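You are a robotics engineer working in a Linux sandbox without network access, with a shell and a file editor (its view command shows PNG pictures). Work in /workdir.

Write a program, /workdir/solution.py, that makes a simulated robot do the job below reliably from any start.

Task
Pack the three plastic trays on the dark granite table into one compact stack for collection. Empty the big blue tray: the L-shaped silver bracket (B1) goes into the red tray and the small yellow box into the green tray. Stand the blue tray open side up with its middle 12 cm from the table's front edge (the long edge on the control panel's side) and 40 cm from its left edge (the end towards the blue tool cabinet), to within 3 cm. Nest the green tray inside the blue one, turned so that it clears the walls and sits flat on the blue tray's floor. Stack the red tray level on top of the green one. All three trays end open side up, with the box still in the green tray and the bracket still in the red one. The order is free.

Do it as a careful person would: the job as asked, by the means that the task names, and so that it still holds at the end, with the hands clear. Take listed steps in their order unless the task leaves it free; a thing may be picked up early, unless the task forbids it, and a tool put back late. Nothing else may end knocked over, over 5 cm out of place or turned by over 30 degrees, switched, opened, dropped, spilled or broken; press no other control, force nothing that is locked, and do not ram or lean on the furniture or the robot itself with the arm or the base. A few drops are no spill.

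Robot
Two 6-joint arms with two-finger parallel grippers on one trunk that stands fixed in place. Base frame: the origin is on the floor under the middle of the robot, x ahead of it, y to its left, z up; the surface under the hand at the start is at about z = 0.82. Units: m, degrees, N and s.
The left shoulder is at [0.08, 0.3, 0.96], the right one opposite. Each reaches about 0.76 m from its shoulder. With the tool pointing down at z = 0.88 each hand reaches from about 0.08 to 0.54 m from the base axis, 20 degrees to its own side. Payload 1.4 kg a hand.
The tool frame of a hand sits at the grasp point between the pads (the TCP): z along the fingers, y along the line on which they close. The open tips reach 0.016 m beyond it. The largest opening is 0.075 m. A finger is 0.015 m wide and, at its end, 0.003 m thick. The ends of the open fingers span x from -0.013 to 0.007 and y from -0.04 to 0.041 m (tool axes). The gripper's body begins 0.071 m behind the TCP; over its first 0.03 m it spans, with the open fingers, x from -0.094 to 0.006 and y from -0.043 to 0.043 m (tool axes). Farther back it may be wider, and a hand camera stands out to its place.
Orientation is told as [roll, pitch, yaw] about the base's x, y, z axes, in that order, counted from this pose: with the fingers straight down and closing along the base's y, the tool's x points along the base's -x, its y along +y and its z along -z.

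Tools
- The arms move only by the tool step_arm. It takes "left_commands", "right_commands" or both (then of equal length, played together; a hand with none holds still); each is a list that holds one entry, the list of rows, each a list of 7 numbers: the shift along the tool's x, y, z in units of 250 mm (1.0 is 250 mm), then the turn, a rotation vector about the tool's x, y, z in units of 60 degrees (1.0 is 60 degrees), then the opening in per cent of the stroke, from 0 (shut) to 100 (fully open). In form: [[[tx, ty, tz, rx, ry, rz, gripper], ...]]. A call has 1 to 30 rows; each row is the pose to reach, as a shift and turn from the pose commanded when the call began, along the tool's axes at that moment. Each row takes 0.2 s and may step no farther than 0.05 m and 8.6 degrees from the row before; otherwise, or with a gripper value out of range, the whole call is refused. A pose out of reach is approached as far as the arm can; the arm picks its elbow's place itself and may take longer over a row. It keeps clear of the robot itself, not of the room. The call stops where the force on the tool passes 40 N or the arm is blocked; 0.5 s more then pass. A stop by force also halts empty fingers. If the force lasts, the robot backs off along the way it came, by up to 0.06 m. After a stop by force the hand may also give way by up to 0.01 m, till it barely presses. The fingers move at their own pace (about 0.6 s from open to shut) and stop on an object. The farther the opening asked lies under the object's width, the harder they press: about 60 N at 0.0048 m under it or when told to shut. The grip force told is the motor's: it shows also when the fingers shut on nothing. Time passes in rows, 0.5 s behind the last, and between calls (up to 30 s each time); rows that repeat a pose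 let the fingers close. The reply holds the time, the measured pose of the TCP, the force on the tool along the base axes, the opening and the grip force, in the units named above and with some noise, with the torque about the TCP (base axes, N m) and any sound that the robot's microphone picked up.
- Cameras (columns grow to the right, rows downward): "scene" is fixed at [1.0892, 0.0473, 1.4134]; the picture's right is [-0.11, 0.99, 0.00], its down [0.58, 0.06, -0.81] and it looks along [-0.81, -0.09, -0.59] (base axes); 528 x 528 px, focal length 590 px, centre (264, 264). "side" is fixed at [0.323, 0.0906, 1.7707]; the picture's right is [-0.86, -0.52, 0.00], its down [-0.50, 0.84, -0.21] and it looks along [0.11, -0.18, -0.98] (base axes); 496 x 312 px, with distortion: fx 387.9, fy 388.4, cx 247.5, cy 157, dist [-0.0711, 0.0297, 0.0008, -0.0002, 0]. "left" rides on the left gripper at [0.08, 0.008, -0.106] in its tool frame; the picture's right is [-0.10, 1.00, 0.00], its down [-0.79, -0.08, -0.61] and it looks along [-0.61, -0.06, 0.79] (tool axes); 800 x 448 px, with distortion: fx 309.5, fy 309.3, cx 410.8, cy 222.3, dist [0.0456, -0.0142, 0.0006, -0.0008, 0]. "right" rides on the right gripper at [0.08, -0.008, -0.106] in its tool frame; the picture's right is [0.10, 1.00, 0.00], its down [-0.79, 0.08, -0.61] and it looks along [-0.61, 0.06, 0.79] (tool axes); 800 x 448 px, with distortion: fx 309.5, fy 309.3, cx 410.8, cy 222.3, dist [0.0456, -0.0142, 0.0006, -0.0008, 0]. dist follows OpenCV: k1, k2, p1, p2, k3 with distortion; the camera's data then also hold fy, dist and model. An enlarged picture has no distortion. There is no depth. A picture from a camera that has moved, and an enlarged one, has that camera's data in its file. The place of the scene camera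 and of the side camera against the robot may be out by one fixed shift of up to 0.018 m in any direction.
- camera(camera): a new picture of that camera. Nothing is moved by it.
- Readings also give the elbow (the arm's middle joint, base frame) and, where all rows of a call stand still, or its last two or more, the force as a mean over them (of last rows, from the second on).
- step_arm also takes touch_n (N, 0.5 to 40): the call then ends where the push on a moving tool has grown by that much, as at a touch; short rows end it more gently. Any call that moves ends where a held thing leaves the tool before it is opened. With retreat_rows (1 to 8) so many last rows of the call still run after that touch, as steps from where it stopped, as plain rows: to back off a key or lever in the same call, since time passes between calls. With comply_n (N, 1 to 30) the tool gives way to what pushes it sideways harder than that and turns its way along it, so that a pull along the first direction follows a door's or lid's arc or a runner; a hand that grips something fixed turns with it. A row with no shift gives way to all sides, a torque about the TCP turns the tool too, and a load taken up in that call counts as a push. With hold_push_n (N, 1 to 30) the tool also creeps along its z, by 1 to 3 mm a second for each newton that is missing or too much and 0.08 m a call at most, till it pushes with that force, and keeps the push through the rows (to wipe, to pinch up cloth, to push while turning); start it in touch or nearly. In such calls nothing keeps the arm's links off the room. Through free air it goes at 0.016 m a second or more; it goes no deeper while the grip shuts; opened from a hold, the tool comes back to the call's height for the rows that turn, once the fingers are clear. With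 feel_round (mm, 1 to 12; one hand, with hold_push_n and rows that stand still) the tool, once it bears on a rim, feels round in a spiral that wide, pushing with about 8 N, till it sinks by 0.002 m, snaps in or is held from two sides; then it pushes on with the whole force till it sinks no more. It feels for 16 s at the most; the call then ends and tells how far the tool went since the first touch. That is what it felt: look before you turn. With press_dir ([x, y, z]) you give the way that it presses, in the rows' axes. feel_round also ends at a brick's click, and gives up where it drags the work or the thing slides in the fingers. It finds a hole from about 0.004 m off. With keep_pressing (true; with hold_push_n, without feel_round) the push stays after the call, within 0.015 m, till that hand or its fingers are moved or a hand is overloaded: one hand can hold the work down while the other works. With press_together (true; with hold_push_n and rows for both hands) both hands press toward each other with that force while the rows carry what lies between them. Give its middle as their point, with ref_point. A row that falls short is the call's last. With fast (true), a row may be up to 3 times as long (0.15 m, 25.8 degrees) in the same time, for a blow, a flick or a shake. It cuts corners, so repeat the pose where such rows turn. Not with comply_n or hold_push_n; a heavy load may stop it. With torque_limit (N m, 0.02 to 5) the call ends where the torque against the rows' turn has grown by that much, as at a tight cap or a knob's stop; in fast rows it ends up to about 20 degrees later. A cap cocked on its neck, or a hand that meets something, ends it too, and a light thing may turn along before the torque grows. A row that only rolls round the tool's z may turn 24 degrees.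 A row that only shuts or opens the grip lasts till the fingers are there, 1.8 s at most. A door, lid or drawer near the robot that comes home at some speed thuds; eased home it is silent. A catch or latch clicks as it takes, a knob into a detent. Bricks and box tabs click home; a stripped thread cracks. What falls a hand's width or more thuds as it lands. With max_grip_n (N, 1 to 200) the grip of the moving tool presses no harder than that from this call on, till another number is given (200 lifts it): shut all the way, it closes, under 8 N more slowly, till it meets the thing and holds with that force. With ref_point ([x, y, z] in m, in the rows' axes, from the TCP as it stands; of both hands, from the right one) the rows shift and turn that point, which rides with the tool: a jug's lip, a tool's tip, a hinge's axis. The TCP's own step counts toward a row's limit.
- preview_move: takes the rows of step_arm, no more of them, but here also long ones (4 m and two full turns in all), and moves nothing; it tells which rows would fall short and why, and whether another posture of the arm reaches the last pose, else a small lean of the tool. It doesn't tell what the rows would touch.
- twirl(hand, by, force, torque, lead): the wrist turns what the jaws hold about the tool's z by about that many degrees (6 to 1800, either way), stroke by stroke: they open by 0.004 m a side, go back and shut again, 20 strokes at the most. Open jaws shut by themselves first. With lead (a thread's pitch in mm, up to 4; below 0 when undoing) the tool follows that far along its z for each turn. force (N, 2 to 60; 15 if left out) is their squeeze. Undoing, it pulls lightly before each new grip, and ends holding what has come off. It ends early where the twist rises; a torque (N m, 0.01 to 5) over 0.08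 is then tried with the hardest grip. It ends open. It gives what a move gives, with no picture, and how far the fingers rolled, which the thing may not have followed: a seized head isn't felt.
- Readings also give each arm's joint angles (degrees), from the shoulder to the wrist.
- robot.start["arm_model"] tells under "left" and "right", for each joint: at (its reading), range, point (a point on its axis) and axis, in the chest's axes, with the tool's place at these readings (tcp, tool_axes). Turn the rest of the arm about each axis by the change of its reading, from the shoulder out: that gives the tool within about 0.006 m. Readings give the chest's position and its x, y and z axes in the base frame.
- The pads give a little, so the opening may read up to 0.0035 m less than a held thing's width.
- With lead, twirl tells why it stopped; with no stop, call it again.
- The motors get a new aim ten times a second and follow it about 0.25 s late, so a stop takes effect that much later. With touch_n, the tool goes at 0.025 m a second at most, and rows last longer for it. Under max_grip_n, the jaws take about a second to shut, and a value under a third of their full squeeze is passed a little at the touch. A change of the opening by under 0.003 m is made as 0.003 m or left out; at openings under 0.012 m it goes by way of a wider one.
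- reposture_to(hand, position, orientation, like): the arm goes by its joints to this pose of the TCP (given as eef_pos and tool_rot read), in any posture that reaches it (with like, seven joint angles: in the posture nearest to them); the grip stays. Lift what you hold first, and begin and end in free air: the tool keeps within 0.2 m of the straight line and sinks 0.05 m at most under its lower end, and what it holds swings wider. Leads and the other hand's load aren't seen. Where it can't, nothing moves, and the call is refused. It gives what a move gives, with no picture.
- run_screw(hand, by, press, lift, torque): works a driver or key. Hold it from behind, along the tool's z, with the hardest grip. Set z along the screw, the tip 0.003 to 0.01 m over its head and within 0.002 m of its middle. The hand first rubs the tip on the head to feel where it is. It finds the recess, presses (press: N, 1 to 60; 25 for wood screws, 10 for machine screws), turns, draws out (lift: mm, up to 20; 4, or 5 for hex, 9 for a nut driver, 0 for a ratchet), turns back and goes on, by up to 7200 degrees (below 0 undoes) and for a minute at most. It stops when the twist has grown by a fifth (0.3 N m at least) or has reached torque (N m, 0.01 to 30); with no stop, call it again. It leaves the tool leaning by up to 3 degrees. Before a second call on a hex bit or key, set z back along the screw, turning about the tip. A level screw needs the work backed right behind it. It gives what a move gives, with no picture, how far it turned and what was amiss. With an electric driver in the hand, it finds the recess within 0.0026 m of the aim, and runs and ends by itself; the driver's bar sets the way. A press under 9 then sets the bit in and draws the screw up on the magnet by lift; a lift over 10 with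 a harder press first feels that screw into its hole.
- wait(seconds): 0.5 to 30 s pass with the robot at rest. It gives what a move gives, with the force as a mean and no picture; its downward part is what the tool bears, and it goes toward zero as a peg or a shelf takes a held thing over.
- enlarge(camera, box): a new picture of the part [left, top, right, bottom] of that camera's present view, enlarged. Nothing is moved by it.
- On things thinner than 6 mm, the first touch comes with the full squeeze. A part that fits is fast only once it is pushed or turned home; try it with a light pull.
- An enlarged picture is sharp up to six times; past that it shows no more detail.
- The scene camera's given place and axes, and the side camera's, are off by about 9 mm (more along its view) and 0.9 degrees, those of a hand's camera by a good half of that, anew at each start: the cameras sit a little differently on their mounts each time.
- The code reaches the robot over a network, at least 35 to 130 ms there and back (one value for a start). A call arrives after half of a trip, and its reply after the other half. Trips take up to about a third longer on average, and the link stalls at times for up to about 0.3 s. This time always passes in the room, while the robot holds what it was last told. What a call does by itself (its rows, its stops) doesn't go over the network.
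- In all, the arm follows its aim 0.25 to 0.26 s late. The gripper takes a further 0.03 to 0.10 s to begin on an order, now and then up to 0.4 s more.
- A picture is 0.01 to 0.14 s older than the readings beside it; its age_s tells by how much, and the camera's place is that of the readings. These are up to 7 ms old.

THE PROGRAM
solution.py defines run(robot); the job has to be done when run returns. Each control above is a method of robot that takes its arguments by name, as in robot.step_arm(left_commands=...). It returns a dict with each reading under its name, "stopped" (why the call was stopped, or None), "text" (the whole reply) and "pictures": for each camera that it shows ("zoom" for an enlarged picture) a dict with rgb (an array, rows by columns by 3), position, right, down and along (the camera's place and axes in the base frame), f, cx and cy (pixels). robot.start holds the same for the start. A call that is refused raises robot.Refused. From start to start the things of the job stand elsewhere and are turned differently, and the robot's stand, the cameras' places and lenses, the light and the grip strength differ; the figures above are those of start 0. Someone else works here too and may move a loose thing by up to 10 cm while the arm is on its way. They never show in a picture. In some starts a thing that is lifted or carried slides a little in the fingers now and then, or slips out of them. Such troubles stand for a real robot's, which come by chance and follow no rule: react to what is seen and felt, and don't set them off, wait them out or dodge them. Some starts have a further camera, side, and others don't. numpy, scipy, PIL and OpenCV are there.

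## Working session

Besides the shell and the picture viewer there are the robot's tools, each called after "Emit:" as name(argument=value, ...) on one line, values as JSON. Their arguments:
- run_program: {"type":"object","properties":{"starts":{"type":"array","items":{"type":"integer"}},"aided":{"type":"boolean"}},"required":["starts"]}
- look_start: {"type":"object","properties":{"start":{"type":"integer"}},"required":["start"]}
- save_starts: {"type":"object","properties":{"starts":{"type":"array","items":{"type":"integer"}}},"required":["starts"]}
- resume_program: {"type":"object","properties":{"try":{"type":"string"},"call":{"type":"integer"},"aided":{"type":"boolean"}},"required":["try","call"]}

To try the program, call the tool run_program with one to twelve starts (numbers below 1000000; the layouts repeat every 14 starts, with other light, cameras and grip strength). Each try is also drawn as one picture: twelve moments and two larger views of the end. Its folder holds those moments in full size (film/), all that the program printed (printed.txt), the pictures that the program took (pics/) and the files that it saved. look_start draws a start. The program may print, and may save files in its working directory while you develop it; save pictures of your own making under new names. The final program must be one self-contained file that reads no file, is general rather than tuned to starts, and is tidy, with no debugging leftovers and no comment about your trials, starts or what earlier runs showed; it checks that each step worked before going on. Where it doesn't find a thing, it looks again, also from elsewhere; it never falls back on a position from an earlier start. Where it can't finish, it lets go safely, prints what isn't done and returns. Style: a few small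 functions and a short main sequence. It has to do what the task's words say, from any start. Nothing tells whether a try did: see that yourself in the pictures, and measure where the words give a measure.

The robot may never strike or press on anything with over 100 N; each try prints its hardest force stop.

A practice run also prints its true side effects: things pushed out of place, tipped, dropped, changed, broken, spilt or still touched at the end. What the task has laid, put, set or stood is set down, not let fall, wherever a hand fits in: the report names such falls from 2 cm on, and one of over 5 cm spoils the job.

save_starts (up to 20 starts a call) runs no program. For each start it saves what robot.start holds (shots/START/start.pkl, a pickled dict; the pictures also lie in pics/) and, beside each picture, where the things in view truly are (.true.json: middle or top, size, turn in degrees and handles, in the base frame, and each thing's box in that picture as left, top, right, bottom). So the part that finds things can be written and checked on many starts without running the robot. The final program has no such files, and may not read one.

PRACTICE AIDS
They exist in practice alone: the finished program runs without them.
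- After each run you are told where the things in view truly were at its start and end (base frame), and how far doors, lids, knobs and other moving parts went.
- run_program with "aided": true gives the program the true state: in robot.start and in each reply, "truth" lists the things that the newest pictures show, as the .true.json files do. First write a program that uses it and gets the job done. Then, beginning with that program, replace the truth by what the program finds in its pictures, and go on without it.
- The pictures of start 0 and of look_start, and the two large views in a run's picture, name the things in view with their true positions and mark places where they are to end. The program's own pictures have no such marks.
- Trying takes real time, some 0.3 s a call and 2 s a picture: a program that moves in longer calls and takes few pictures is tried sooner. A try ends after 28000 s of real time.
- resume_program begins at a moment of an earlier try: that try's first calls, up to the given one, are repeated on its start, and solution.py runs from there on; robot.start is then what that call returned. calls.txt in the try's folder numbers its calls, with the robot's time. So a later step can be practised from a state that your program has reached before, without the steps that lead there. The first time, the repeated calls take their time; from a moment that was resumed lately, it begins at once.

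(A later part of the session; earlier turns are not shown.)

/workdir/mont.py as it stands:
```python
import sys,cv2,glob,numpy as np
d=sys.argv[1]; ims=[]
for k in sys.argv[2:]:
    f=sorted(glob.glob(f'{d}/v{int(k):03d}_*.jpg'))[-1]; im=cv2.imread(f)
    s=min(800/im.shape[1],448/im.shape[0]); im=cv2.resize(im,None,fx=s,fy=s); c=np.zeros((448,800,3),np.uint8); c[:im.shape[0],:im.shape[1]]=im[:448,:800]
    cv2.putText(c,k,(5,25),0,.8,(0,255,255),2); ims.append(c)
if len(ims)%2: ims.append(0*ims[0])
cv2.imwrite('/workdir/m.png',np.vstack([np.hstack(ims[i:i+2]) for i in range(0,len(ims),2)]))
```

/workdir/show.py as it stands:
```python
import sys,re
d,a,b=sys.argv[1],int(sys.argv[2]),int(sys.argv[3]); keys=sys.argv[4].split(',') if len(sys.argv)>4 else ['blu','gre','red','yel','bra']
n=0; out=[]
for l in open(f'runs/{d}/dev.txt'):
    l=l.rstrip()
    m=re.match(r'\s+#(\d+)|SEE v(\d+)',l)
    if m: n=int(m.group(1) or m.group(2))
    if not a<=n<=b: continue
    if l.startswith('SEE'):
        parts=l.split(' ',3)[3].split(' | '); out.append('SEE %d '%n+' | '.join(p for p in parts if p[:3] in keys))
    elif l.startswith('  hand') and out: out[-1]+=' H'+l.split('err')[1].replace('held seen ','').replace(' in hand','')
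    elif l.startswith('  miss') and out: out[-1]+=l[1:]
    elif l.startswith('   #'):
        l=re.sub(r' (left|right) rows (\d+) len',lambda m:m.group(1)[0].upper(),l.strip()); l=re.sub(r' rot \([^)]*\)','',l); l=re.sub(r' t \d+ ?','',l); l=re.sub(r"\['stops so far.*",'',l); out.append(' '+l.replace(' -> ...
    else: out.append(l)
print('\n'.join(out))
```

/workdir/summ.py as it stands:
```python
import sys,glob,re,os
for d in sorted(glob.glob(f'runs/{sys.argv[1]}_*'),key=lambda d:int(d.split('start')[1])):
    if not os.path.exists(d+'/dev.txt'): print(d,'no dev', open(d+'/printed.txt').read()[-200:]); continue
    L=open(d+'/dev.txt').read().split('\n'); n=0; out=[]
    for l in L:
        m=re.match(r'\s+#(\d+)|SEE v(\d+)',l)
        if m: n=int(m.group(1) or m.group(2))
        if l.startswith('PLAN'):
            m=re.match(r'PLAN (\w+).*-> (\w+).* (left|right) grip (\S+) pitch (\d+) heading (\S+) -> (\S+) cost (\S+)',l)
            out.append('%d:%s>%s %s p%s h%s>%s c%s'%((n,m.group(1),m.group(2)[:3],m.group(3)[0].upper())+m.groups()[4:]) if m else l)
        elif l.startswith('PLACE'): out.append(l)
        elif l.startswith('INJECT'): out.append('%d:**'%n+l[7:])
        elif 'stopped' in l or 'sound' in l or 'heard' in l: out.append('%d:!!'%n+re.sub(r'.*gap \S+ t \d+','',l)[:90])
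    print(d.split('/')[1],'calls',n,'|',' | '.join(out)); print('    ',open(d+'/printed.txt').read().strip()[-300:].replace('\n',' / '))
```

Emit:
run_program(starts=[39,40,41,42,43,44,45,46], aided=true)

```text
start 39: the program ran to its end; ended at 176 s after 114 calls; force stops 0; side effects: none; picture: runs/019_start39/film.png
truly, at the start (base frame, m): angle bracket middle [0.61, -0.004, 0.831], turned -90.0 degrees; reject tray middle [0.556, 0.221, 0.837], turned 133.0 degrees; stylus box middle [0.607, -0.094, 0.832], turned 0.0 degrees; pass tray middle [0.478, -0.22, 0.837], turned -147.0 degrees; incoming tray middle [0.577, -0.032, 0.834], turned -90.0 degrees; granite table middle [0.95, -0.43, 0.755], turned -90.0 degrees; program dial middle [0.64, -0.294, 0.852], turned to 0.0 degrees (shut 0.0, open 150.0); speed dial middle [0.64, -0.228, 0.852], turned to 75.0 degrees (shut 0.0, open 150.0); minus y key middle [0.646, -0.378, 0.847], slid to -0.0 (shut 0.0, open 0.003); minus x key middle [0.676, -0.348, 0.847], slid to -0.0 (shut 0.0, open 0.003); plus x key middle [0.676, -0.408, 0.847], slid to -0.0 (shut 0.0, open 0.003); down key middle [0.654, -0.454, 0.847], slid to -0.0 (shut 0.0, open 0.003); back light switch middle [0.706, -0.29, 0.846], turned to -11.0 degrees (shut -11.0, open 11.0); dome light switch middle [0.706, -0.255, 0.846], turned to -11.0 degrees (shut -11.0, open 11.0); plus y key middle [0.706, -0.378, 0.847], slid to -0.0 (shut 0.0, open 0.003); ring light switch middle [0.706, -0.22, 0.846], turned to 11.0 degrees (shut -11.0, open 11.0)
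truly, at the end (base frame, m): angle bracket middle [0.547, 0.166, 0.862], turned -31.0 degrees; reject tray middle [0.556, 0.221, 0.837], turned 133.0 degrees; stylus box middle [0.493, -0.055, 0.832], turned 0.0 degrees; pass tray middle [0.462, -0.291, 0.837], turned -146.0 degrees; incoming tray middle [0.463, 0.005, 0.834], turned -90.0 degrees; granite table middle [0.95, -0.43, 0.755], turned -90.0 degrees; minus y key middle [0.646, -0.378, 0.847], slid to -0.0 (shut 0.0, open 0.003); program dial middle [0.64, -0.294, 0.852], turned to 0.0 degrees (shut 0.0, open 150.0); down key middle [0.654, -0.454, 0.847], slid to -0.0 (shut 0.0, open 0.003); speed dial middle [0.64, -0.228, 0.852], turned to 75.0 degrees (shut 0.0, open 150.0); minus x key middle [0.676, -0.348, 0.847], slid to -0.0 (shut 0.0, open 0.003); plus x key middle [0.676, -0.408, 0.847], slid to -0.0 (shut 0.0, open 0.003); park key middle [0.654, -0.5, 0.847], slid to -0.0 (shut 0.0, open 0.003); run key middle [0.654, -0.54, 0.847], slid to -0.0 (shut 0.0, open 0.003); plus y key middle [0.706, -0.378, 0.847], slid to -0.0 (shut 0.0, open 0.003); up key middle [0.701, -0.454, 0.847], slid to -0.0 (shut 0.0, open 0.003)
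truly, parts that move: program dial turns from 0 (shut) to 150 (open) degrees: 0 at the start, 0 to 0 on the way, 0 at the end; speed dial turns from 0 (shut) to 150 (open) degrees: 75 at the start, 75 to 75 on the way, 75 at the end; minus y key slides from 0 (shut) to 3 (open) mm: -0 at the start, -0 to -0 on the way, -0 at the end; minus x key slides from 0 (shut) to 3 (open) mm: -0 at the start, -0 to -0 on the way, -0 at the end; plus x key slides from 0 (shut) to 3 (open) mm: -0 at the start, -0 to -0 on the way, -0 at the end; down key slides from 0 (shut) to 3 (open) mm: -0 at the start, -0 to -0 on the way, -0 at the end; back light switch turns from -11 (shut) to 11 (open) degrees: -11 at the start, -11 to -11 on the way, -11 at the end; dome light switch turns from -11 (shut) to 11 (open) degrees: -11 at the start, -11 to -11 on the way, -11 at the end
The blue tray slipped out of the fingers.
The blue tray slipped out of the fingers.
The bracket slipped out of the fingers.
meError('repeats')
                             ^^^^^^^^^^^^^^^^^^^^^^^^^^^^^
RuntimeError: repeats

start 40: the program ran to its end; ended at 259 s after 183 calls; force stops 0; side effects: none; picture: runs/019_start40/film.png
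truly, at the start (base frame, m): angle bracket middle [0.601, -0.067, 0.831], turned -90.0 degrees; reject tray middle [0.545, 0.174, 0.837], turned -18.0 degrees; stylus box middle [0.598, -0.157, 0.832], turned 0.0 degrees; pass tray middle [0.511, -0.319, 0.837], turned 0.0 degrees; incoming tray middle [0.568, -0.095, 0.834], turned -90.0 degrees; granite table middle [1.0, -0.48, 0.755], turned -90.0 degrees; speed dial middle [0.69, -0.278, 0.852], turned to 75.0 degrees (shut 0.0, open 150.0); program dial middle [0.69, -0.344, 0.852], turned to 0.0 degrees (shut 0.0, open 150.0); minus y key middle [0.696, -0.428, 0.847], slid to -0.0 (shut 0.0, open 0.003); minus x key middle [0.726, -0.398, 0.847], slid to -0.0 (shut 0.0, open 0.003); dome light switch middle [0.756, -0.305, 0.846], turned to -11.0 degrees (shut -11.0, open 11.0); back light switch middle [0.756, -0.34, 0.846], turned to -11.0 degrees (shut -11.0, open 11.0); ring light switch middle [0.756, -0.27, 0.846], turned to 11.0 degrees (shut -11.0, open 11.0); plus x key middle [0.726, -0.458, 0.847], slid to -0.0 (shut 0.0, open 0.003); down key middle [0.704, -0.504, 0.847], slid to -0.0 (shut 0.0, open 0.003); plus y key middle [0.756, -0.428, 0.847], slid to -0.0 (shut 0.0, open 0.003)
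truly, at the end (base frame, m): angle bracket middle [0.523, -0.052, 0.87], turned -87.0 degrees; reject tray middle [0.511, -0.047, 0.876], turned 0.0 degrees; stylus box middle [0.539, -0.075, 0.836], turned 90.0 degrees; pass tray middle [0.513, -0.046, 0.841], turned 91.0 degrees; incoming tray middle [0.512, -0.047, 0.834], turned -90.0 degrees; granite table middle [1.0, -0.48, 0.755], turned -90.0 degrees; program dial middle [0.69, -0.344, 0.852], turned to 0.0 degrees (shut 0.0, open 150.0); speed dial middle [0.69, -0.278, 0.852], turned to 75.0 degrees (shut 0.0, open 150.0); minus y key middle [0.696, -0.428, 0.847], slid to -0.0 (shut 0.0, open 0.003); minus x key middle [0.726, -0.398, 0.847], slid to -0.0 (shut 0.0, open 0.003); down key middle [0.704, -0.504, 0.847], slid to -0.0 (shut 0.0, open 0.003); plus x key middle [0.726, -0.458, 0.847], slid to -0.0 (shut 0.0, open 0.003); park key middle [0.704, -0.55, 0.847], slid to -0.0 (shut 0.0, open 0.003); back light switch middle [0.756, -0.34, 0.846], turned to -11.0 degrees (shut -11.0, open 11.0); dome light switch middle [0.756, -0.305, 0.846], turned to -11.0 degrees (shut -11.0, open 11.0); plus y key middle [0.756, -0.428, 0.847], slid to -0.0 (shut 0.0, open 0.003)
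truly, parts that move: speed dial turns from 0 (shut) to 150 (open) degrees: 75 at the start, 75 to 75 on the way, 75 at the end; program dial turns from 0 (shut) to 150 (open) degrees: 0 at the start, 0 to 0 on the way, 0 at the end; minus y key slides from 0 (shut) to 3 (open) mm: -0 at the start, -0 to -0 on the way, -0 at the end; minus x key slides from 0 (shut) to 3 (open) mm: -0 at the start, -0 to -0 on the way, -0 at the end; dome light switch turns from -11 (shut) to 11 (open) degrees: -11 at the start, -11 to -11 on the way, -11 at the end; back light switch turns from -11 (shut) to 11 (open) degrees: -11 at the start, -11 to -11 on the way, -11 at the end; ring light switch turns from -11 (shut) to 11 (open) degrees: 11 at the start, 11 to 11 on the way, 11 at the end; plus x key slides from 0 (shut) to 3 (open) mm: -0 at the start, -0 to -0 on the way, -0 at the end
The green tray slipped out of the fingers.
The red tray slipped out of the fingers.
The trays are stacked, with the box in the green one and the bracket in the red one.

start 41: the program ran to its end; ended at 214 s after 154 calls; force stops 0; side effects: none; picture: runs/019_start41/film.png
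truly, at the start (base frame, m): angle bracket middle [0.619, 0.044, 0.831], turned -90.0 degrees; reject tray middle [0.528, 0.302, 0.837], turned -29.0 degrees; stylus box middle [0.616, -0.046, 0.832], turned 0.0 degrees; pass tray middle [0.529, -0.184, 0.837], turned 87.0 degrees; incoming tray middle [0.586, 0.016, 0.834], turned -90.0 degrees; granite table middle [0.95, -0.43, 0.755], turned -90.0 degrees; program dial middle [0.64, -0.294, 0.852], turned to 0.0 degrees (shut 0.0, open 150.0); speed dial middle [0.64, -0.228, 0.852], turned to 75.0 degrees (shut 0.0, open 150.0); minus y key middle [0.646, -0.378, 0.847], slid to -0.0 (shut 0.0, open 0.003); minus x key middle [0.676, -0.348, 0.847], slid to -0.0 (shut 0.0, open 0.003); plus x key middle [0.676, -0.408, 0.847], slid to -0.0 (shut 0.0, open 0.003); down key middle [0.654, -0.454, 0.847], slid to -0.0 (shut 0.0, open 0.003); back light switch middle [0.706, -0.29, 0.846], turned to -11.0 degrees (shut -11.0, open 11.0); dome light switch middle [0.706, -0.255, 0.846], turned to -11.0 degrees (shut -11.0, open 11.0); plus y key middle [0.706, -0.378, 0.847], slid to -0.0 (shut 0.0, open 0.003); ring light switch middle [0.706, -0.22, 0.846], turned to 11.0 degrees (shut -11.0, open 11.0)
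truly, at the end (base frame, m): angle bracket middle [0.473, 0.016, 0.87], turned 47.0 degrees; reject tray middle [0.472, 0.004, 0.876], turned 0.0 degrees; stylus box middle [0.471, 0.008, 0.836], turned 2.0 degrees; pass tray middle [0.47, 0.006, 0.841], turned 91.0 degrees; incoming tray middle [0.469, 0.008, 0.834], turned -89.0 degrees; granite table middle [0.95, -0.43, 0.755], turned -90.0 degrees; minus y key middle [0.646, -0.378, 0.847], slid to -0.0 (shut 0.0, open 0.003); program dial middle [0.64, -0.294, 0.852], turned to 0.0 degrees (shut 0.0, open 150.0); down key middle [0.654, -0.454, 0.847], slid to -0.0 (shut 0.0, open 0.003); speed dial middle [0.64, -0.228, 0.852], turned to 75.0 degrees (shut 0.0, open 150.0); minus x key middle [0.676, -0.348, 0.847], slid to -0.0 (shut 0.0, open 0.003); plus x key middle [0.676, -0.408, 0.847], slid to -0.0 (shut 0.0, open 0.003); park key middle [0.654, -0.5, 0.847], slid to -0.0 (shut 0.0, open 0.003); run key middle [0.654, -0.54, 0.847], slid to -0.0 (shut 0.0, open 0.003); plus y key middle [0.706, -0.378, 0.847], slid to -0.0 (shut 0.0, open 0.003); up key middle [0.701, -0.454, 0.847], slid to -0.0 (shut 0.0, open 0.003)
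truly, parts that move: program dial turns from 0 (shut) to 150 (open) degrees: 0 at the start, 0 to 0 on the way, 0 at the end; speed dial turns from 0 (shut) to 150 (open) degrees: 75 at the start, 75 to 75 on the way, 75 at the end; minus y key slides from 0 (shut) to 3 (open) mm: -0 at the start, -0 to -0 on the way, -0 at the end; minus x key slides from 0 (shut) to 3 (open) mm: -0 at the start, -0 to -0 on the way, -0 at the end; plus x key slides from 0 (shut) to 3 (open) mm: -0 at the start, -0 to -0 on the way, -0 at the end; down key slides from 0 (shut) to 3 (open) mm: -0 at the start, -0 to -0 on the way, -0 at the end; back light switch turns from -11 (shut) to 11 (open) degrees: -11 at the start, -11 to -11 on the way, -11 at the end; dome light switch turns from -11 (shut) to 11 (open) degrees: -11 at the start, -11 to -11 on the way, -11 at the end
The blue tray slipped out of the fingers.
The yellow box slipped out of the fingers.
The green tray slipped out of the fingers.
The red tray slipped out of the fingers.
The trays are stacked, with the box in the green one and the bracket in the red one.

start 42: the program ran to its end; ended at 191 s after 139 calls; force stops 0; side effects: none; picture: runs/019_start42/film.png
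truly, at the start (base frame, m): angle bracket middle [0.606, 0.075, 0.831], turned -90.0 degrees; reject tray middle [0.486, 0.229, 0.837], turned -9.0 degrees; stylus box middle [0.603, -0.015, 0.832], turned 0.0 degrees; pass tray middle [0.466, -0.227, 0.837], turned -148.0 degrees; incoming tray middle [0.573, 0.047, 0.834], turned -90.0 degrees; granite table middle [1.0, -0.43, 0.755], turned -90.0 degrees; program dial middle [0.69, -0.294, 0.852], turned to 0.0 degrees (shut 0.0, open 150.0); speed dial middle [0.69, -0.228, 0.852], turned to 75.0 degrees (shut 0.0, open 150.0); minus y key middle [0.696, -0.378, 0.847], slid to -0.0 (shut 0.0, open 0.003); minus x key middle [0.726, -0.348, 0.847], slid to -0.0 (shut 0.0, open 0.003); down key middle [0.704, -0.454, 0.847], slid to -0.0 (shut 0.0, open 0.003); plus x key middle [0.726, -0.408, 0.847], slid to -0.0 (shut 0.0, open 0.003); back light switch middle [0.756, -0.29, 0.846], turned to -11.0 degrees (shut -11.0, open 11.0); dome light switch middle [0.756, -0.255, 0.846], turned to -11.0 degrees (shut -11.0, open 11.0); park key middle [0.704, -0.5, 0.847], slid to -0.0 (shut 0.0, open 0.003); plus y key middle [0.756, -0.378, 0.847], slid to -0.0 (shut 0.0, open 0.003)
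truly, at the end (base frame, m): angle bracket middle [0.529, -0.002, 0.87], turned -89.0 degrees; reject tray middle [0.518, 0.005, 0.876], turned 1.0 degrees; stylus box middle [0.517, 0.006, 0.836], turned 93.0 degrees; pass tray middle [0.516, 0.005, 0.841], turned -89.0 degrees; incoming tray middle [0.518, 0.0, 0.834], turned -89.0 degrees; granite table middle [1.0, -0.43, 0.755], turned -90.0 degrees; minus y key middle [0.696, -0.378, 0.847], slid to -0.0 (shut 0.0, open 0.003); program dial middle [0.69, -0.294, 0.852], turned to 0.0 degrees (shut 0.0, open 150.0); down key middle [0.704, -0.454, 0.847], slid to -0.0 (shut 0.0, open 0.003); speed dial middle [0.69, -0.228, 0.852], turned to 75.0 degrees (shut 0.0, open 150.0); minus x key middle [0.726, -0.348, 0.847], slid to -0.0 (shut 0.0, open 0.003); park key middle [0.704, -0.5, 0.847], slid to -0.0 (shut 0.0, open 0.003); plus x key middle [0.726, -0.408, 0.847], slid to -0.0 (shut 0.0, open 0.003); run key middle [0.704, -0.54, 0.847], slid to -0.0 (shut 0.0, open 0.003); plus y key middle [0.756, -0.378, 0.847], slid to -0.0 (shut 0.0, open 0.003); up key middle [0.751, -0.454, 0.847], slid to -0.0 (shut 0.0, open 0.003)
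truly, parts that move: program dial turns from 0 (shut) to 150 (open) degrees: 0 at the start, 0 to 0 on the way, 0 at the end; speed dial turns from 0 (shut) to 150 (open) degrees: 75 at the start, 75 to 75 on the way, 75 at the end; minus y key slides from 0 (shut) to 3 (open) mm: -0 at the start, -0 to -0 on the way, -0 at the end; minus x key slides from 0 (shut) to 3 (open) mm: -0 at the start, -0 to -0 on the way, -0 at the end; down key slides from 0 (shut) to 3 (open) mm: -0 at the start, -0 to -0 on the way, -0 at the end; plus x key slides from 0 (shut) to 3 (open) mm: -0 at the start, -0 to -0 on the way, -0 at the end; back light switch turns from -11 (shut) to 11 (open) degrees: -11 at the start, -11 to -11 on the way, -11 at the end; dome light switch turns from -11 (shut) to 11 (open) degrees: -11 at the start, -11 to -11 on the way, -11 at the end
The trays are stacked, with the box in the green one and the bracket in the red one.

start 43: the program ran to its end; ended at 252 s after 179 calls; force stops 0; side effects: none; picture: runs/019_start43/film.png
truly, at the start (base frame, m): angle bracket middle [0.579, -0.063, 0.831], turned -90.0 degrees; reject tray middle [0.52, 0.172, 0.837], turned -131.0 degrees; stylus box middle [0.576, -0.153, 0.832], turned 0.0 degrees; pass tray middle [0.449, -0.338, 0.837], turned 16.0 degrees; incoming tray middle [0.546, -0.091, 0.834], turned -90.0 degrees; granite table middle [0.95, -0.48, 0.755], turned -90.0 degrees; speed dial middle [0.64, -0.278, 0.852], turned to 75.0 degrees (shut 0.0, open 150.0); program dial middle [0.64, -0.344, 0.852], turned to 0.0 degrees (shut 0.0, open 150.0); minus y key middle [0.646, -0.428, 0.847], slid to -0.0 (shut 0.0, open 0.003); minus x key middle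 [0.676, -0.398, 0.847], slid to -0.0 (shut 0.0, open 0.003); dome light switch middle [0.706, -0.305, 0.846], turned to -11.0 degrees (shut -11.0, open 11.0); back light switch middle [0.706, -0.34, 0.846], turned to -11.0 degrees (shut -11.0, open 11.0); ring light switch middle [0.706, -0.27, 0.846], turned to 11.0 degrees (shut -11.0, open 11.0); plus x key middle [0.676, -0.458, 0.847], slid to -0.0 (shut 0.0, open 0.003); down key middle [0.654, -0.504, 0.847], slid to -0.0 (shut 0.0, open 0.003); plus y key middle [0.706, -0.428, 0.847], slid to -0.0 (shut 0.0, open 0.003)
truly, at the end (base frame, m): angle bracket middle [0.471, -0.056, 0.87], turned -92.0 degrees; reject tray middle [0.463, -0.045, 0.876], turned 179.0 degrees; stylus box middle [0.473, -0.067, 0.836], turned 45.0 degrees; pass tray middle [0.461, -0.043, 0.841], turned 90.0 degrees; incoming tray middle [0.46, -0.045, 0.834], turned -90.0 degrees; granite table middle [0.95, -0.48, 0.755], turned -90.0 degrees; program dial middle [0.64, -0.344, 0.852], turned to 0.0 degrees (shut 0.0, open 150.0); speed dial middle [0.64, -0.278, 0.852], turned to 75.0 degrees (shut 0.0, open 150.0); minus y key middle [0.646, -0.428, 0.847], slid to -0.0 (shut 0.0, open 0.003); minus x key middle [0.676, -0.398, 0.847], slid to -0.0 (shut 0.0, open 0.003); down key middle [0.654, -0.504, 0.847], slid to -0.0 (shut 0.0, open 0.003); plus x key middle [0.676, -0.458, 0.847], slid to -0.0 (shut 0.0, open 0.003); back light switch middle [0.706, -0.34, 0.846], turned to -11.0 degrees (shut -11.0, open 11.0); dome light switch middle [0.706, -0.305, 0.846], turned to -11.0 degrees (shut -11.0, open 11.0); park key middle [0.654, -0.55, 0.847], slid to -0.0 (shut 0.0, open 0.003); plus y key middle [0.706, -0.428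, 0.847], slid to -0.0 (shut 0.0, open 0.003)
truly, parts that move: speed dial turns from 0 (shut) to 150 (open) degrees: 75 at the start, 75 to 75 on the way, 75 at the end; program dial turns from 0 (shut) to 150 (open) degrees: 0 at the start, 0 to 0 on the way, 0 at the end; minus y key slides from 0 (shut) to 3 (open) mm: -0 at the start, -0 to -0 on the way, -0 at the end; minus x key slides from 0 (shut) to 3 (open) mm: -0 at the start, -0 to -0 on the way, -0 at the end; dome light switch turns from -11 (shut) to 11 (open) degrees: -11 at the start, -11 to -11 on the way, -11 at the end; back light switch turns from -11 (shut) to 11 (open) degrees: -11 at the start, -11 to -11 on the way, -11 at the end; ring light switch turns from -11 (shut) to 11 (open) degrees: 11 at the start, 11 to 11 on the way, 11 at the end; plus x key slides from 0 (shut) to 3 (open) mm: -0 at the start, -0 to -0 on the way, -0 at the end
The blue tray slipped out of the fingers.
The green tray slipped out of the fingers.
The red tray slipped out of the fingers.
The trays are stacked, with the box in the green one and the bracket in the red one.

start 44: the program ran to its end; ended at 234 s after 166 calls; force stops 0; side effects: none; picture: runs/019_start44/film.png
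truly, at the start (base frame, m): angle bracket middle [0.622, 0.064, 0.831], turned -90.0 degrees; reject tray middle [0.524, 0.265, 0.837], turned -160.0 degrees; stylus box middle [0.619, -0.026, 0.832], turned 0.0 degrees; pass tray middle [0.531, -0.204, 0.837], turned 117.0 degrees; incoming tray middle [0.589, 0.036, 0.834], turned -90.0 degrees; granite table middle [1.0, -0.43, 0.755], turned -90.0 degrees; program dial middle [0.69, -0.294, 0.852], turned to 0.0 degrees (shut 0.0, open 150.0); speed dial middle [0.69, -0.228, 0.852], turned to 75.0 degrees (shut 0.0, open 150.0); minus y key middle [0.696, -0.378, 0.847], slid to -0.0 (shut 0.0, open 0.003); minus x key middle [0.726, -0.348, 0.847], slid to -0.0 (shut 0.0, open 0.003); down key middle [0.704, -0.454, 0.847], slid to -0.0 (shut 0.0, open 0.003); plus x key middle [0.726, -0.408, 0.847], slid to -0.0 (shut 0.0, open 0.003); back light switch middle [0.756, -0.29, 0.846], turned to -11.0 degrees (shut -11.0, open 11.0); dome light switch middle [0.756, -0.255, 0.846], turned to -11.0 degrees (shut -11.0, open 11.0); park key middle [0.704, -0.5, 0.847], slid to -0.0 (shut 0.0, open 0.003); plus y key middle [0.756, -0.378, 0.847], slid to -0.0 (shut 0.0, open 0.003)
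truly, at the end (base frame, m): angle bracket middle [0.529, -0.009, 0.87], turned -92.0 degrees; reject tray middle [0.517, -0.001, 0.876], turned -180.0 degrees; stylus box middle [0.513, -0.002, 0.836], turned -1.0 degrees; pass tray middle [0.514, 0.0, 0.841], turned 90.0 degrees; incoming tray middle [0.512, 0.002, 0.834], turned -90.0 degrees; granite table middle [1.0, -0.43, 0.755], turned -90.0 degrees; program dial middle [0.69, -0.294, 0.852], turned to 0.0 degrees (shut 0.0, open 150.0); minus y key middle [0.696, -0.378, 0.847], slid to -0.0 (shut 0.0, open 0.003); down key middle [0.704, -0.454, 0.847], slid to -0.0 (shut 0.0, open 0.003); speed dial middle [0.69, -0.228, 0.852], turned to 75.0 degrees (shut 0.0, open 150.0); minus x key middle [0.726, -0.348, 0.847], slid to -0.0 (shut 0.0, open 0.003); plus x key middle [0.726, -0.408, 0.847], slid to -0.0 (shut 0.0, open 0.003); park key middle [0.704, -0.5, 0.847], slid to -0.0 (shut 0.0, open 0.003); run key middle [0.704, -0.54, 0.847], slid to -0.0 (shut 0.0, open 0.003); plus y key middle [0.756, -0.378, 0.847], slid to -0.0 (shut 0.0, open 0.003); up key middle [0.751, -0.454, 0.847], slid to -0.0 (shut 0.0, open 0.003)
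truly, parts that move: program dial turns from 0 (shut) to 150 (open) degrees: 0 at the start, 0 to 0 on the way, 0 at the end; speed dial turns from 0 (shut) to 150 (open) degrees: 75 at the start, 75 to 75 on the way, 75 at the end; minus y key slides from 0 (shut) to 3 (open) mm: -0 at the start, -0 to -0 on the way, -0 at the end; minus x key slides from 0 (shut) to 3 (open) mm: -0 at the start, -0 to -0 on the way, -0 at the end; down key slides from 0 (shut) to 3 (open) mm: -0 at the start, -0 to -0 on the way, -0 at the end; plus x key slides from 0 (shut) to 3 (open) mm: -0 at the start, -0 to -0 on the way, -0 at the end; back light switch turns from -11 (shut) to 11 (open) degrees: -11 at the start, -11 to -11 on the way, -11 at the end; dome light switch turns from -11 (shut) to 11 (open) degrees: -11 at the start, -11 to -11 on the way, -11 at the end
The blue tray slipped out of the fingers.
The green tray slipped out of the fingers.
The red tray slipped out of the fingers.
The trays are stacked, with the box in the green one and the bracket in the red one.

start 45: the program ran to its end; ended at 259 s after 183 calls; force stops 0; side effects: none; picture: runs/019_start45/film.png
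truly, at the start (base frame, m): angle bracket middle [0.624, 0.011, 0.831], turned -90.0 degrees; reject tray middle [0.493, 0.28, 0.837], turned 39.0 degrees; stylus box middle [0.621, -0.079, 0.832], turned 0.0 degrees; pass tray middle [0.487, -0.226, 0.837], turned -33.0 degrees; incoming tray middle [0.591, -0.017, 0.834], turned -90.0 degrees; granite table middle [0.95, -0.43, 0.755], turned -90.0 degrees; program dial middle [0.64, -0.294, 0.852], turned to 0.0 degrees (shut 0.0, open 150.0); speed dial middle [0.64, -0.228, 0.852], turned to 75.0 degrees (shut 0.0, open 150.0); minus y key middle [0.646, -0.378, 0.847], slid to -0.0 (shut 0.0, open 0.003); minus x key middle [0.676, -0.348, 0.847], slid to -0.0 (shut 0.0, open 0.003); down key middle [0.654, -0.454, 0.847], slid to -0.0 (shut 0.0, open 0.003); plus x key middle [0.676, -0.408, 0.847], slid to -0.0 (shut 0.0, open 0.003); back light switch middle [0.706, -0.29, 0.846], turned to -11.0 degrees (shut -11.0, open 11.0); dome light switch middle [0.706, -0.255, 0.846], turned to -11.0 degrees (shut -11.0, open 11.0); plus y key middle [0.706, -0.378, 0.847], slid to -0.0 (shut 0.0, open 0.003); ring light switch middle [0.706, -0.22, 0.846], turned to 11.0 degrees (shut -11.0, open 11.0)
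truly, at the end (base frame, m): angle bracket middle [0.475, 0.023, 0.87], turned -17.0 degrees; reject tray middle [0.462, 0.002, 0.876], turned 0.0 degrees; stylus box middle [0.462, 0.009, 0.836], turned -44.0 degrees; pass tray middle [0.462, 0.004, 0.841], turned -90.0 degrees; incoming tray middle [0.461, 0.005, 0.834], turned -90.0 degrees; granite table middle [0.95, -0.43, 0.755], turned -90.0 degrees; minus y key middle [0.646, -0.378, 0.847], slid to -0.0 (shut 0.0, open 0.003); program dial middle [0.64, -0.294, 0.852], turned to 0.0 degrees (shut 0.0, open 150.0); down key middle [0.654, -0.454, 0.847], slid to -0.0 (shut 0.0, open 0.003); speed dial middle [0.64, -0.228, 0.852], turned to 75.0 degrees (shut 0.0, open 150.0); minus x key middle [0.676, -0.348, 0.847], slid to -0.0 (shut 0.0, open 0.003); plus x key middle [0.676, -0.408, 0.847], slid to -0.0 (shut 0.0, open 0.003); park key middle [0.654, -0.5, 0.847], slid to -0.0 (shut 0.0, open 0.003); run key middle [0.654, -0.54, 0.847], slid to -0.0 (shut 0.0, open 0.003); plus y key middle [0.706, -0.378, 0.847], slid to -0.0 (shut 0.0, open 0.003); up key middle [0.701, -0.454, 0.847], slid to -0.0 (shut 0.0, open 0.003)
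truly, parts that move: program dial turns from 0 (shut) to 150 (open) degrees: 0 at the start, 0 to 0 on the way, 0 at the end; speed dial turns from 0 (shut) to 150 (open) degrees: 75 at the start, 75 to 75 on the way, 75 at the end; minus y key slides from 0 (shut) to 3 (open) mm: -0 at the start, -0 to -0 on the way, -0 at the end; minus x key slides from 0 (shut) to 3 (open) mm: -0 at the start, -0 to -0 on the way, -0 at the end; down key slides from 0 (shut) to 3 (open) mm: -0 at the start, -0 to -0 on the way, -0 at the end; plus x key slides from 0 (shut) to 3 (open) mm: -0 at the start, -0 to -0 on the way, -0 at the end; back light switch turns from -11 (shut) to 11 (open) degrees: -11 at the start, -11 to -11 on the way, -11 at the end; dome light switch turns from -11 (shut) to 11 (open) degrees: -11 at the start, -11 to -11 on the way, -11 at the end
The blue tray slipped out of the fingers.
The bracket slipped out of the fingers.
The green tray slipped out of the fingers.
The red tray slipped out of the fingers.
The trays are stacked, with the box in the green one and the bracket in the red one.

start 46: the program ran to its end; ended at 256 s after 170 calls; force stops 0; side effects: none; picture: runs/019_start46/film.png
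truly, at the start (base frame, m): angle bracket middle [0.63, -0.027, 0.831], turned -90.0 degrees; reject tray middle [0.551, 0.176, 0.837], turned 65.0 degrees; stylus box middle [0.627, -0.117, 0.832], turned 0.0 degrees; pass tray middle [0.509, -0.337, 0.837], turned 38.0 degrees; incoming tray middle [0.597, -0.055, 0.834], turned -90.0 degrees; granite table middle [1.0, -0.48, 0.755], turned -90.0 degrees; speed dial middle [0.69, -0.278, 0.852], turned to 75.0 degrees (shut 0.0, open 150.0); program dial middle [0.69, -0.344, 0.852], turned to 0.0 degrees (shut 0.0, open 150.0); minus y key middle [0.696, -0.428, 0.847], slid to -0.0 (shut 0.0, open 0.003); minus x key middle [0.726, -0.398, 0.847], slid to -0.0 (shut 0.0, open 0.003); dome light switch middle [0.756, -0.305, 0.846], turned to -11.0 degrees (shut -11.0, open 11.0); ring light switch middle [0.756, -0.27, 0.846], turned to 11.0 degrees (shut -11.0, open 11.0); back light switch middle [0.756, -0.34, 0.846], turned to -11.0 degrees (shut -11.0, open 11.0); plus x key middle [0.726, -0.458, 0.847], slid to -0.0 (shut 0.0, open 0.003); down key middle [0.704, -0.504, 0.847], slid to -0.0 (shut 0.0, open 0.003); plus y key middle [0.756, -0.428, 0.847], slid to -0.0 (shut 0.0, open 0.003)
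truly, at the end (base frame, m): angle bracket middle [0.509, -0.058, 0.87], turned 179.0 degrees; reject tray middle [0.516, -0.05, 0.876], turned -1.0 degrees; stylus box middle [0.519, -0.047, 0.836], turned 46.0 degrees; pass tray middle [0.516, -0.045, 0.841], turned 90.0 degrees; incoming tray middle [0.513, -0.048, 0.834], turned -90.0 degrees; granite table middle [1.0, -0.48, 0.755], turned -90.0 degrees; program dial middle [0.69, -0.344, 0.852], turned to 0.0 degrees (shut 0.0, open 150.0); minus y key middle [0.696, -0.428, 0.847], slid to -0.0 (shut 0.0, open 0.003); speed dial middle [0.69, -0.278, 0.852], turned to 75.0 degrees (shut 0.0, open 150.0); down key middle [0.704, -0.504, 0.847], slid to -0.0 (shut 0.0, open 0.003); minus x key middle [0.726, -0.398, 0.847], slid to -0.0 (shut 0.0, open 0.003); plus x key middle [0.726, -0.458, 0.847], slid to -0.0 (shut 0.0, open 0.003); park key middle [0.704, -0.55, 0.847], slid to -0.0 (shut 0.0, open 0.003); back light switch middle [0.756, -0.34, 0.846], turned to -11.0 degrees (shut -11.0, open 11.0); plus y key middle [0.756, -0.428, 0.847], slid to -0.0 (shut 0.0, open 0.003); dome light switch middle [0.756, -0.305, 0.846], turned to -11.0 degrees (shut -11.0, open 11.0)
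truly, parts that move: speed dial turns from 0 (shut) to 150 (open) degrees: 75 at the start, 75 to 75 on the way, 75 at the end; program dial turns from 0 (shut) to 150 (open) degrees: 0 at the start, 0 to 0 on the way, 0 at the end; minus y key slides from 0 (shut) to 3 (open) mm: -0 at the start, -0 to -0 on the way, -0 at the end; minus x key slides from 0 (shut) to 3 (open) mm: -0 at the start, -0 to -0 on the way, -0 at the end; dome light switch turns from -11 (shut) to 11 (open) degrees: -11 at the start, -11 to -11 on the way, -11 at the end; ring light switch turns from -11 (shut) to 11 (open) degrees: 11 at the start, 11 to 11 on the way, 11 at the end; back light switch turns from -11 (shut) to 11 (open) degrees: -11 at the start, -11 to -11 on the way, -11 at the end; plus x key slides from 0 (shut) to 3 (open) mm: -0 at the start, -0 to -0 on the way, -0 at the end
The bracket slipped out of the fingers.
The green tray slipped out of the fingers.
The trays are stacked, with the box in the green one and the bracket in the red one.
```

```bash
cd /workdir && python3 summ.py 019 | cut -c1-700; python3 show.py 019_start39 45 120 red,bra | cut -c1-220
```

```text
019_start39 calls 114 | PLACE (462,5,820) 90.1 (2,5) | 12:blue>Non R p25 h0>0 c11.9 | 20:**slip blue tray row 3 of 4 | 30:blue>Non R p25 h-0>0 c11.7 | 41:!! stopped in row 6 (right hand): the held thing left the tool; the commanded pose is now th | 49:blue>Non R p15 h-2>0 c10.9 | 71:bracket>red L p15 h-90>-2 c11.7 | 83:!! stopped in row 8 (left hand): the held thing left the tool; the commanded pose is now the | 90:bracket>red L p15 h-30>-2 c16.1 | 98:bracket>red L p15 h-30>-2 c16.0 | 106:bracket>red L p15 h-30>-2 c16.0 | 114:bracket>red L p15 h-30>-2 c15.9
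     The blue tray slipped out of the fingers. / The blue tray slipped out of the fingers. / The bracket slipped out of the fingers. / meError('repeats') /                              ^^^^^^^^^^^^^^^^^^^^^^^^^^^^^ / RuntimeError: repeats
019_start40 calls 183 | PLACE (513,-48,820) 90.1 (3,2) | 12:blue>Non R p15 h0>0 c10.9 | 34:bracket>red L p35 h1>-18 c16.2 | 49:**slip bracket row 7 of 11 | 60:yellow>gre R p15 h1>-0 c12.0 | 83:green>blu R p15 h-90>1 c11.1 | 96:**slip green tray row 2 of 14 | 106:green>blu R p15 h-39>1 c10.1 | 133:red>gre L p25 h-18>1 c12.4 | 141:**slip red tray row 2 of 4 | 151:red>gre L p25 h-17>1 c12.4
     The green tray slipped out of the fingers. / The red tray slipped out of the fingers. / The trays are stacked, with the box in the green one and the bracket in the red one.
019_start41 calls 154 | PLACE (464,5,820) 90.2 (4,5) | 12:blue>Non L p25 h0>0 c11.4 | 24:**slip blue tray row 9 of 11 | 34:bracket>red L p15 h-89>16 c11.5 | 57:yellow>gre R p15 h1>-2 c11.6 | 66:**slip yellow box row 10 of 11 | 75:green>blu R p15 h-2>1 c10.0 | 92:**slip green tray row 1 of 3 | 102:red>gre L p15 h-29>1 c10.8 | 116:**slip red tray row 9 of 13 | 126:red>gre L p15 h-1>1 c10.1
     The blue tray slipped out of the fingers. / The yellow box slipped out of the fingers. / The green tray slipped out of the fingers. / The red tray slipped out of the fingers. / The trays are stacked, with the box in the green one and the bracket in the red one.
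019_start42 calls 139 | PLACE (511,5,820) 90.2 (1,5) | 12:blue>Non L p25 h-0>0 c11.6 | 25:**slip blue tray row 5 of 6 | 36:bracket>red L p35 h1>-9 c15.2 | 60:yellow>gre R p25 h1>32 c11.1 | 83:green>blu R p15 h-58>0 c11.1 | 101:**slip green tray row 5 of 9 | 113:red>gre L p25 h-9>1 c10.7
     The trays are stacked, with the box in the green one and the bracket in the red one.
019_start43 calls 179 | PLACE (461,-47,820) 89.9 (1,3) | 12:blue>Non R p15 h-0>-0 c10.2 | 22:**slip blue tray row 8 of 9 | 32:blue>Non R p15 h-0>-0 c9.7 | 40:blue>Non R p15 h90>90 c10.3 | 60:bracket>red L p25 h-88>-41 c12.5 | 83:yellow>gre R p15 h-1>-28 c11.1 | 106:green>blu R p15 h-73>-0 c9.3 | 118:**slip green tray row 11 of 12 | 128:green>blu R p15 h-35>-0 c10.1 | 154:red>gre L p15 h-41>-91 c10.3 | 169:**slip red tray row 1 of 3
     The blue tray slipped out of the fingers. / The green tray slipped out of the fingers. / The red tray slipped out of the fingers. / The trays are stacked, with the box in the green one and the bracket in the red one.
019_start44 calls 166 | PLACE (513,3,820) 90.0 (3,3) | 12:blue>Non L p25 h-0>-0 c12.4 | 20:**slip blue tray row 2 of 4 | 30:blue>Non L p25 h-1>-0 c12.5 | 54:bracket>red L p35 h-0>20 c15.6 | 79:yellow>gre R p25 h1>27 c15.0 | 100:green>blu R p15 h27>-1 c11.3 | 112:**slip green tray row 8 of 10 | 122:red>gre L p25 h20>-0 c11.0 | 130:**slip red tray row 2 of 3 | 140:red>gre L p25 h20>-0 c11.0
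     The blue tray slipped out of the fingers. / The green tray slipped out of the fingers. / The red tray slipped out of the fingers. / The trays are stacked, with the box in the green one and the bracket in the red one.
019_start45 calls 183 | PLACE (460,5,820) 90.0 (0,5) | 12:blue>Non R p25 h0>-0 c12.1 | 20:**slip blue tray row 0 of 3 | 30:blue>Non L p25 h0>-0 c12.1 | 52:bracket>red L p15 h-90>-6 c10.9 | 63:**slip bracket row 8 of 13 | 72:yellow>gre R p15 h0>12 c11.0 | 96:green>blu R p25 h57>0 c12.1 | 108:**slip green tray row 10 of 12 | 120:red>gre L p15 h39>0 c9.5 | 132:**slip red tray row 5 of 12 | 146:red>gre L p25 h-2>0 c10.0 | 156:red>gre L p15 h-90>-89 c10.4
     The blue tray slipped out of the fingers. / The bracket slipped out of the fingers. / The green tray slipped out of the fingers. / The red tray slipped out of the fingers. / The trays are stacked, with the box in the green one and the bracket in the red one.
019_start46 calls 170 | PLACE (513,-47,820) 90.1 (3,3) | 12:blue>Non R p25 h0>0 c12.1 | 35:bracket>red L p35 h-0>-25 c16.3 | 42:**slip bracket row 6 of 7 | 51:bracket>red L p35 h-0>-25 c16.3 | 75:yellow>gre R p25 h-0>-8 c11.3 | 99:green>blu R p15 h-53>-0 c9.9 | 106:**slip green tray row 4 of 6 | 116:green>blu R p15 h-52>-0 c9.8 | 143:red>gre L p35 h-25>-90 c13.4
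     The bracket slipped out of the fingers. / The green tray slipped out of the fingers. / The trays are stacked, with the box in the green one and the bracket in the red one.
SEE 46 red* (557,223,0) -47 t0 e(1,2,0)-0 T0 | bra (541,21,32) -90 t2 e(-46,23,29)2 T0 H (-2,-2,-1) (-3,0,3)
 #47R 298 g100(360,-368,1030) F (-2,1,-3) 74.5 miss (-2,1,-1)
SEE 48 red* (557,222,0) -47 t0 e(1,1,0)-0 T0 | bra* (589,0,4) -92 t0 e(2,2,0)-0 T0
SEE 49 red* (557,223,0) -47 t0 e(1,2,0)-0 T0 | bra* (588,1,4) -92 t0 e(1,3,0)0 T0
PLAN blue tray -> None right grip (94,-24,28) pitch 15 heading -2 -> 0 cost 10.9 0.1s
 #50R 306 g36(487,-116,919) F (-6,-4,-3) 26.9 miss (-1,1,3)
SEE 51 red* (557,223,0) -47 t0 e(1,2,0)-0 T0 | bra* (587,-1,4) -92 t0 e(0,1,0)0 T0 H (-1,-2,-0) (-3,-0,4)
 #52R 61 g36(529,-120,875) F (-7,-2,-2) 26.9 miss (0,-1,-0)
SEE 53 red (557,223,0) -47 t0 e(1,2,0)-0 T0 | bra* (586,-2,4) -92 t0 e(-1,-0,0)0 T0 H (-1,0,-1) (-2,0,4)
 #54R 29 g36(529,-121,849) F (-2,0,1) 26.9 miss (-0,-0,1)
SEE 55 red (557,223,0) -47 t0 e(1,2,0)-0 T0 | bra* (586,-3,4) -92 t0 e(-1,-1,0)0 T0 H (-1,-0,-1) (-2,0,4)
 #56R 0 g0(528,-122,848) F (3,2,3) 2.5
 #57R 32 g0(522,-125,860) F (-2,-2,-4) 2.5 miss (-6,-4,-6)
 #58R 11 g0(530,-122,866) F (-7,-2,-5) 2.5 miss (1,-0,0)
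SEE 59 red (557,223,0) -47 t0 e(1,2,0)-0 T0 | bra (587,-5,24) -92 t0 e(-2,-2,2)0 T1 H (-2,-1,-0) (-2,-0,4) True (94,-20,22)
 #60R 101 g0(437,-88,862) F (5,2,-2) 2.5 miss (-3,-1,-3)
SEE 61 red* (556,223,0) -47 t0 e(0,2,0)-0 T0 | bra (492,27,14) -90 t1 e(-2,-1,-0)-0 T1 H (-0,-3,-2) (-3,0,4) True (94,-20,21)
 #62R 30 g0(440,-84,848) F (3,1,2) 2.5 miss (1,1,7)
SEE 63 red* (556,223,0) -47 t0 e(0,2,0)-0 T0 | bra (495,32,5) -90 t0 e(-1,-1,-0)0 T1 H (-0,-4,-1) (-3,0,4) True (94,-20,21)
 #64R 0 g36(442,-82,848) F (-2,-2,2) 26.5
 #65R 59 g36(443,-79,895) F (-1,0,-2) 26.5 miss (1,2,-1)
 #66R 50 g36(404,-80,926) F (4,1,-0) 26.5 miss (1,-0,1)
SEE 68 red* (557,223,0) -47 t0 e(1,2,0)-0 T0 | bra* (495,34,4) -90 t0 e(-1,1,0)-1 T0 H (-1,-2,-1) (-3,-0,4)
 #69R 308 g100(361,-368,1031) F (-3,1,-2) 75.0 miss (0,-0,0)
SEE 70 red* (557,222,0) -47 t0 e(1,1,0)-0 T0 | bra* (497,36,4) -90 t0 e(1,3,0)-1 T0
SEE 71 red* (557,223,0) -47 t0 e(1,2,0)-0 T0 | bra* (497,37,4) -90 t0 e(1,4,0)-1 T0
PLAN bracket -> red tray left grip (13,-8,20) pitch 15 heading -90 -> -2 cost 11.7 0.1s
 #72L 347 g41(483,69,911) F (-6,4,-1) 31.1 miss (1,2,-5)
SEE 73 red (557,223,0) -47 t0 e(1,2,0)-0 T0 | bra* (496,37,4) -88 t0 e(0,4,0)1 T0 H (1,6,-3) (0,1,0)
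 #74L 55 g41(480,25,879) F (-5,4,-0) 31.1 miss (-2,-1,0)
SEE 75 red (557,223,0) -47 t0 e(1,2,0)-0 T0 | bra (496,37,4) -88 t0 e(0,4,0)1 T0 H (1,5,-3) (1,0,-0)
 #76L 29 g41(480,25,844) F (5,-5,2) 31.1 miss (-1,-2,-2)
SEE 77 red (557,223,0) -47 t0 e(1,2,0)-0 T0 | bra (496,37,4) -88 t0 e(0,4,0)1 T0 H (0,3,-3) (1,1,-1)
 #78L 0 g0(480,25,844) F (3,-2,-0) 17.5
 #79L 45 g0(479,26,891) F (-6,3,-2) 17.5 miss (-1,1,-1)
SEE 80 red (557,223,0) -47 t0 e(1,2,0)-0 T0 | bra! (497,36,51) -87 t1 e(3,2,1)2 T0 H (1,0,-2) (1,1,-0) False (19,-10,12)
 #81L 101 g0(527,112,895) F (-1,0,-1) 17.5 miss (0,-3,4)
SEE 82 red* (557,223,0) -47 t0 e(1,2,0)-0 T0 | bra! (534,132,55) -45 t1 e(0,7,-1)1 T1 H (1,3,-2) (1,1,-1) False (19,-10,12)
 #83L 106 g0(557,179,891) F (1,0,0) 0.0stopped in row 8 (left hand): the held thing left the tool; the commanded pose is now the measured one ['stopped in row 8 (left hand): the held thing left the tool; the commanded po
 #84L 0 g41(557,180,891) F (-1,0,-1) 31.1
 #85L 52 g41(518,190,918) F (6,-2,0) 31.1 miss (-0,-0,-3)
SEE 87 red* (557,222,0) -47 t0 e(1,1,0)-0 T0 | bra! (554,199,4) -15 t0 e(7,33,-31)16 T0 H (1,2,-2) (1,1,-1)
 #88L 265 g100(358,369,1034) F (1,-0,-1) 75.0 miss (-1,0,2)
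SEE 89 red* (557,222,0) -47 t0 e(1,1,0)-0 T0 | bra* (540,143,0) -32 t0 e(-7,-23,-35)-1 T0
SEE 90 red* (557,223,0) -47 t0 e(1,2,0)-0 T0 | bra* (539,144,0) -30 t0 e(-8,-22,-35)1 T0
PLAN bracket -> red tray left grip (-16,6,20) pitch 15 heading -30 -> -2 cost 16.1 0.7s
 #91L 263 g79(486,173,924) F (-4,3,-1) 59.1 miss (3,-0,-0)
SEE 92 red* (557,223,0) -47 t0 e(1,2,0)-0 T0 | bra (539,144,0) -30 t0 e(-8,-22,-35)1 T0 H (2,5,-2) (0,1,-0)
 #93L 58 g79(451,191,954) F (4,-1,1) 59.1 miss (1,-3,0)
SEE 95 red* (557,222,0) -47 t0 e(1,1,0)-0 T0 | bra (539,144,0) -30 t0 e(-8,-22,-35)1 T0 H (1,3,-3) (0,1,-1)
 #96L 213 g100(356,368,1033) F (0,-0,-2) 75.0 miss (-2,1,1)
SEE 97 red* (557,222,0) -47 t0 e(1,1,0)-0 T0 | bra* (540,143,0) -32 t0 e(-7,-23,-35)-1 T0
SEE 98 red* (557,223,0) -47 t0 e(1,2,0)-0 T0 | bra* (539,144,0) -30 t0 e(-8,-22,-35)1 T0
PLAN bracket -> red tray left grip (-16,6,20) pitch 15 heading -30 -> -2 cost 16.0 0.7s
 #99L 263 g79(484,172,928) F (-7,4,-2) 59.1 miss (1,-1,3)
SEE 100 red* (557,223,0) -47 t0 e(1,2,0)-0 T0 | bra (539,144,0) -30 t0 e(-8,-22,-35)1 T0 H (2,5,-2) (0,1,-0)
 #101L 58 g79(450,191,957) F (5,-2,1) 59.1 miss (1,-1,-0)
SEE 103 red* (557,222,0) -47 t0 e(1,1,0)-0 T0 | bra (539,144,0) -30 t0 e(-8,-22,-35)1 T0 H (2,3,-3) (0,1,-1)
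 #104L 211 g100(356,368,1034) F (-1,-1,-2) 75.0 miss (-2,1,1)
SEE 105 red* (557,222,0) -47 t0 e(1,1,0)-0 T0 | bra* (540,143,0) -32 t0 e(-7,-23,-35)-1 T0
SEE 106 red* (557,223,0) -47 t0 e(1,2,0)-0 T0 | bra* (539,144,0) -30 t0 e(-8,-22,-35)1 T0
PLAN bracket -> red tray left grip (-16,6,20) pitch 15 heading -30 -> -2 cost 16.0 0.7s
 #107L 263 g79(483,171,922) F (-5,3,-2) 59.1 miss (1,-2,-3)
SEE 108 red* (557,223,0) -47 t0 e(1,2,0)-0 T0 | bra (539,144,0) -30 t0 e(-8,-22,-35)1 T0 H (2,5,-2) (0,1,-0)
 #109L 58 g79(449,191,952) F (5,-2,-1) 59.1 miss (1,-0,1)
SEE 111 red* (557,222,0) -47 t0 e(1,1,0)-0 T0 | bra (539,144,0) -30 t0 e(-8,-22,-35)1 T0 H (1,3,-2) (0,1,-1)
 #112L 212 g100(356,365,1034) F (1,-1,-2) 75.0 miss (-2,-2,2)
SEE 113 red* (557,222,0) -47 t0 e(1,1,0)-0 T0 | bra* (540,143,0) -32 t0 e(-7,-23,-35)-1 T0
SEE 114 red* (557,223,0) -47 t0 e(1,2,0)-0 T0 | bra* (539,144,0) -30 t0 e(-8,-22,-35)1 T0
PLAN bracket -> red tray left grip (-16,6,20) pitch 15 heading -30 -> -2 cost 15.9 0.8s
Traceback (most recent call last):
  File "solution.py", line 1359, in run
    try: _run(Spy(robot))
         ~~~~^^^^^^^^^^^^
  File "solution.py", line 1248, in run
    pack(world)
    ~~~~^^^^^^^
  File "solution.py", line 1227, in pack
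    move_thing(world, plan(world, steps[0]))
    ~~~~~~~~~~^^^^^^^^^^^^^^^^^^^^^^^^^^^^^^
  File "solution.py", line 1344, in move_thing
    if COUNT[way.thing] > 4: raise RuntimeError('repeats')
                             ^^^^^^^^^^^^^^^^^^^^^^^^^^^^^
RuntimeError: repeats
```

```bash
cd /workdir && python3 mont.py runs/019_start39 87 90 92 95
```

```text
(no output)
```

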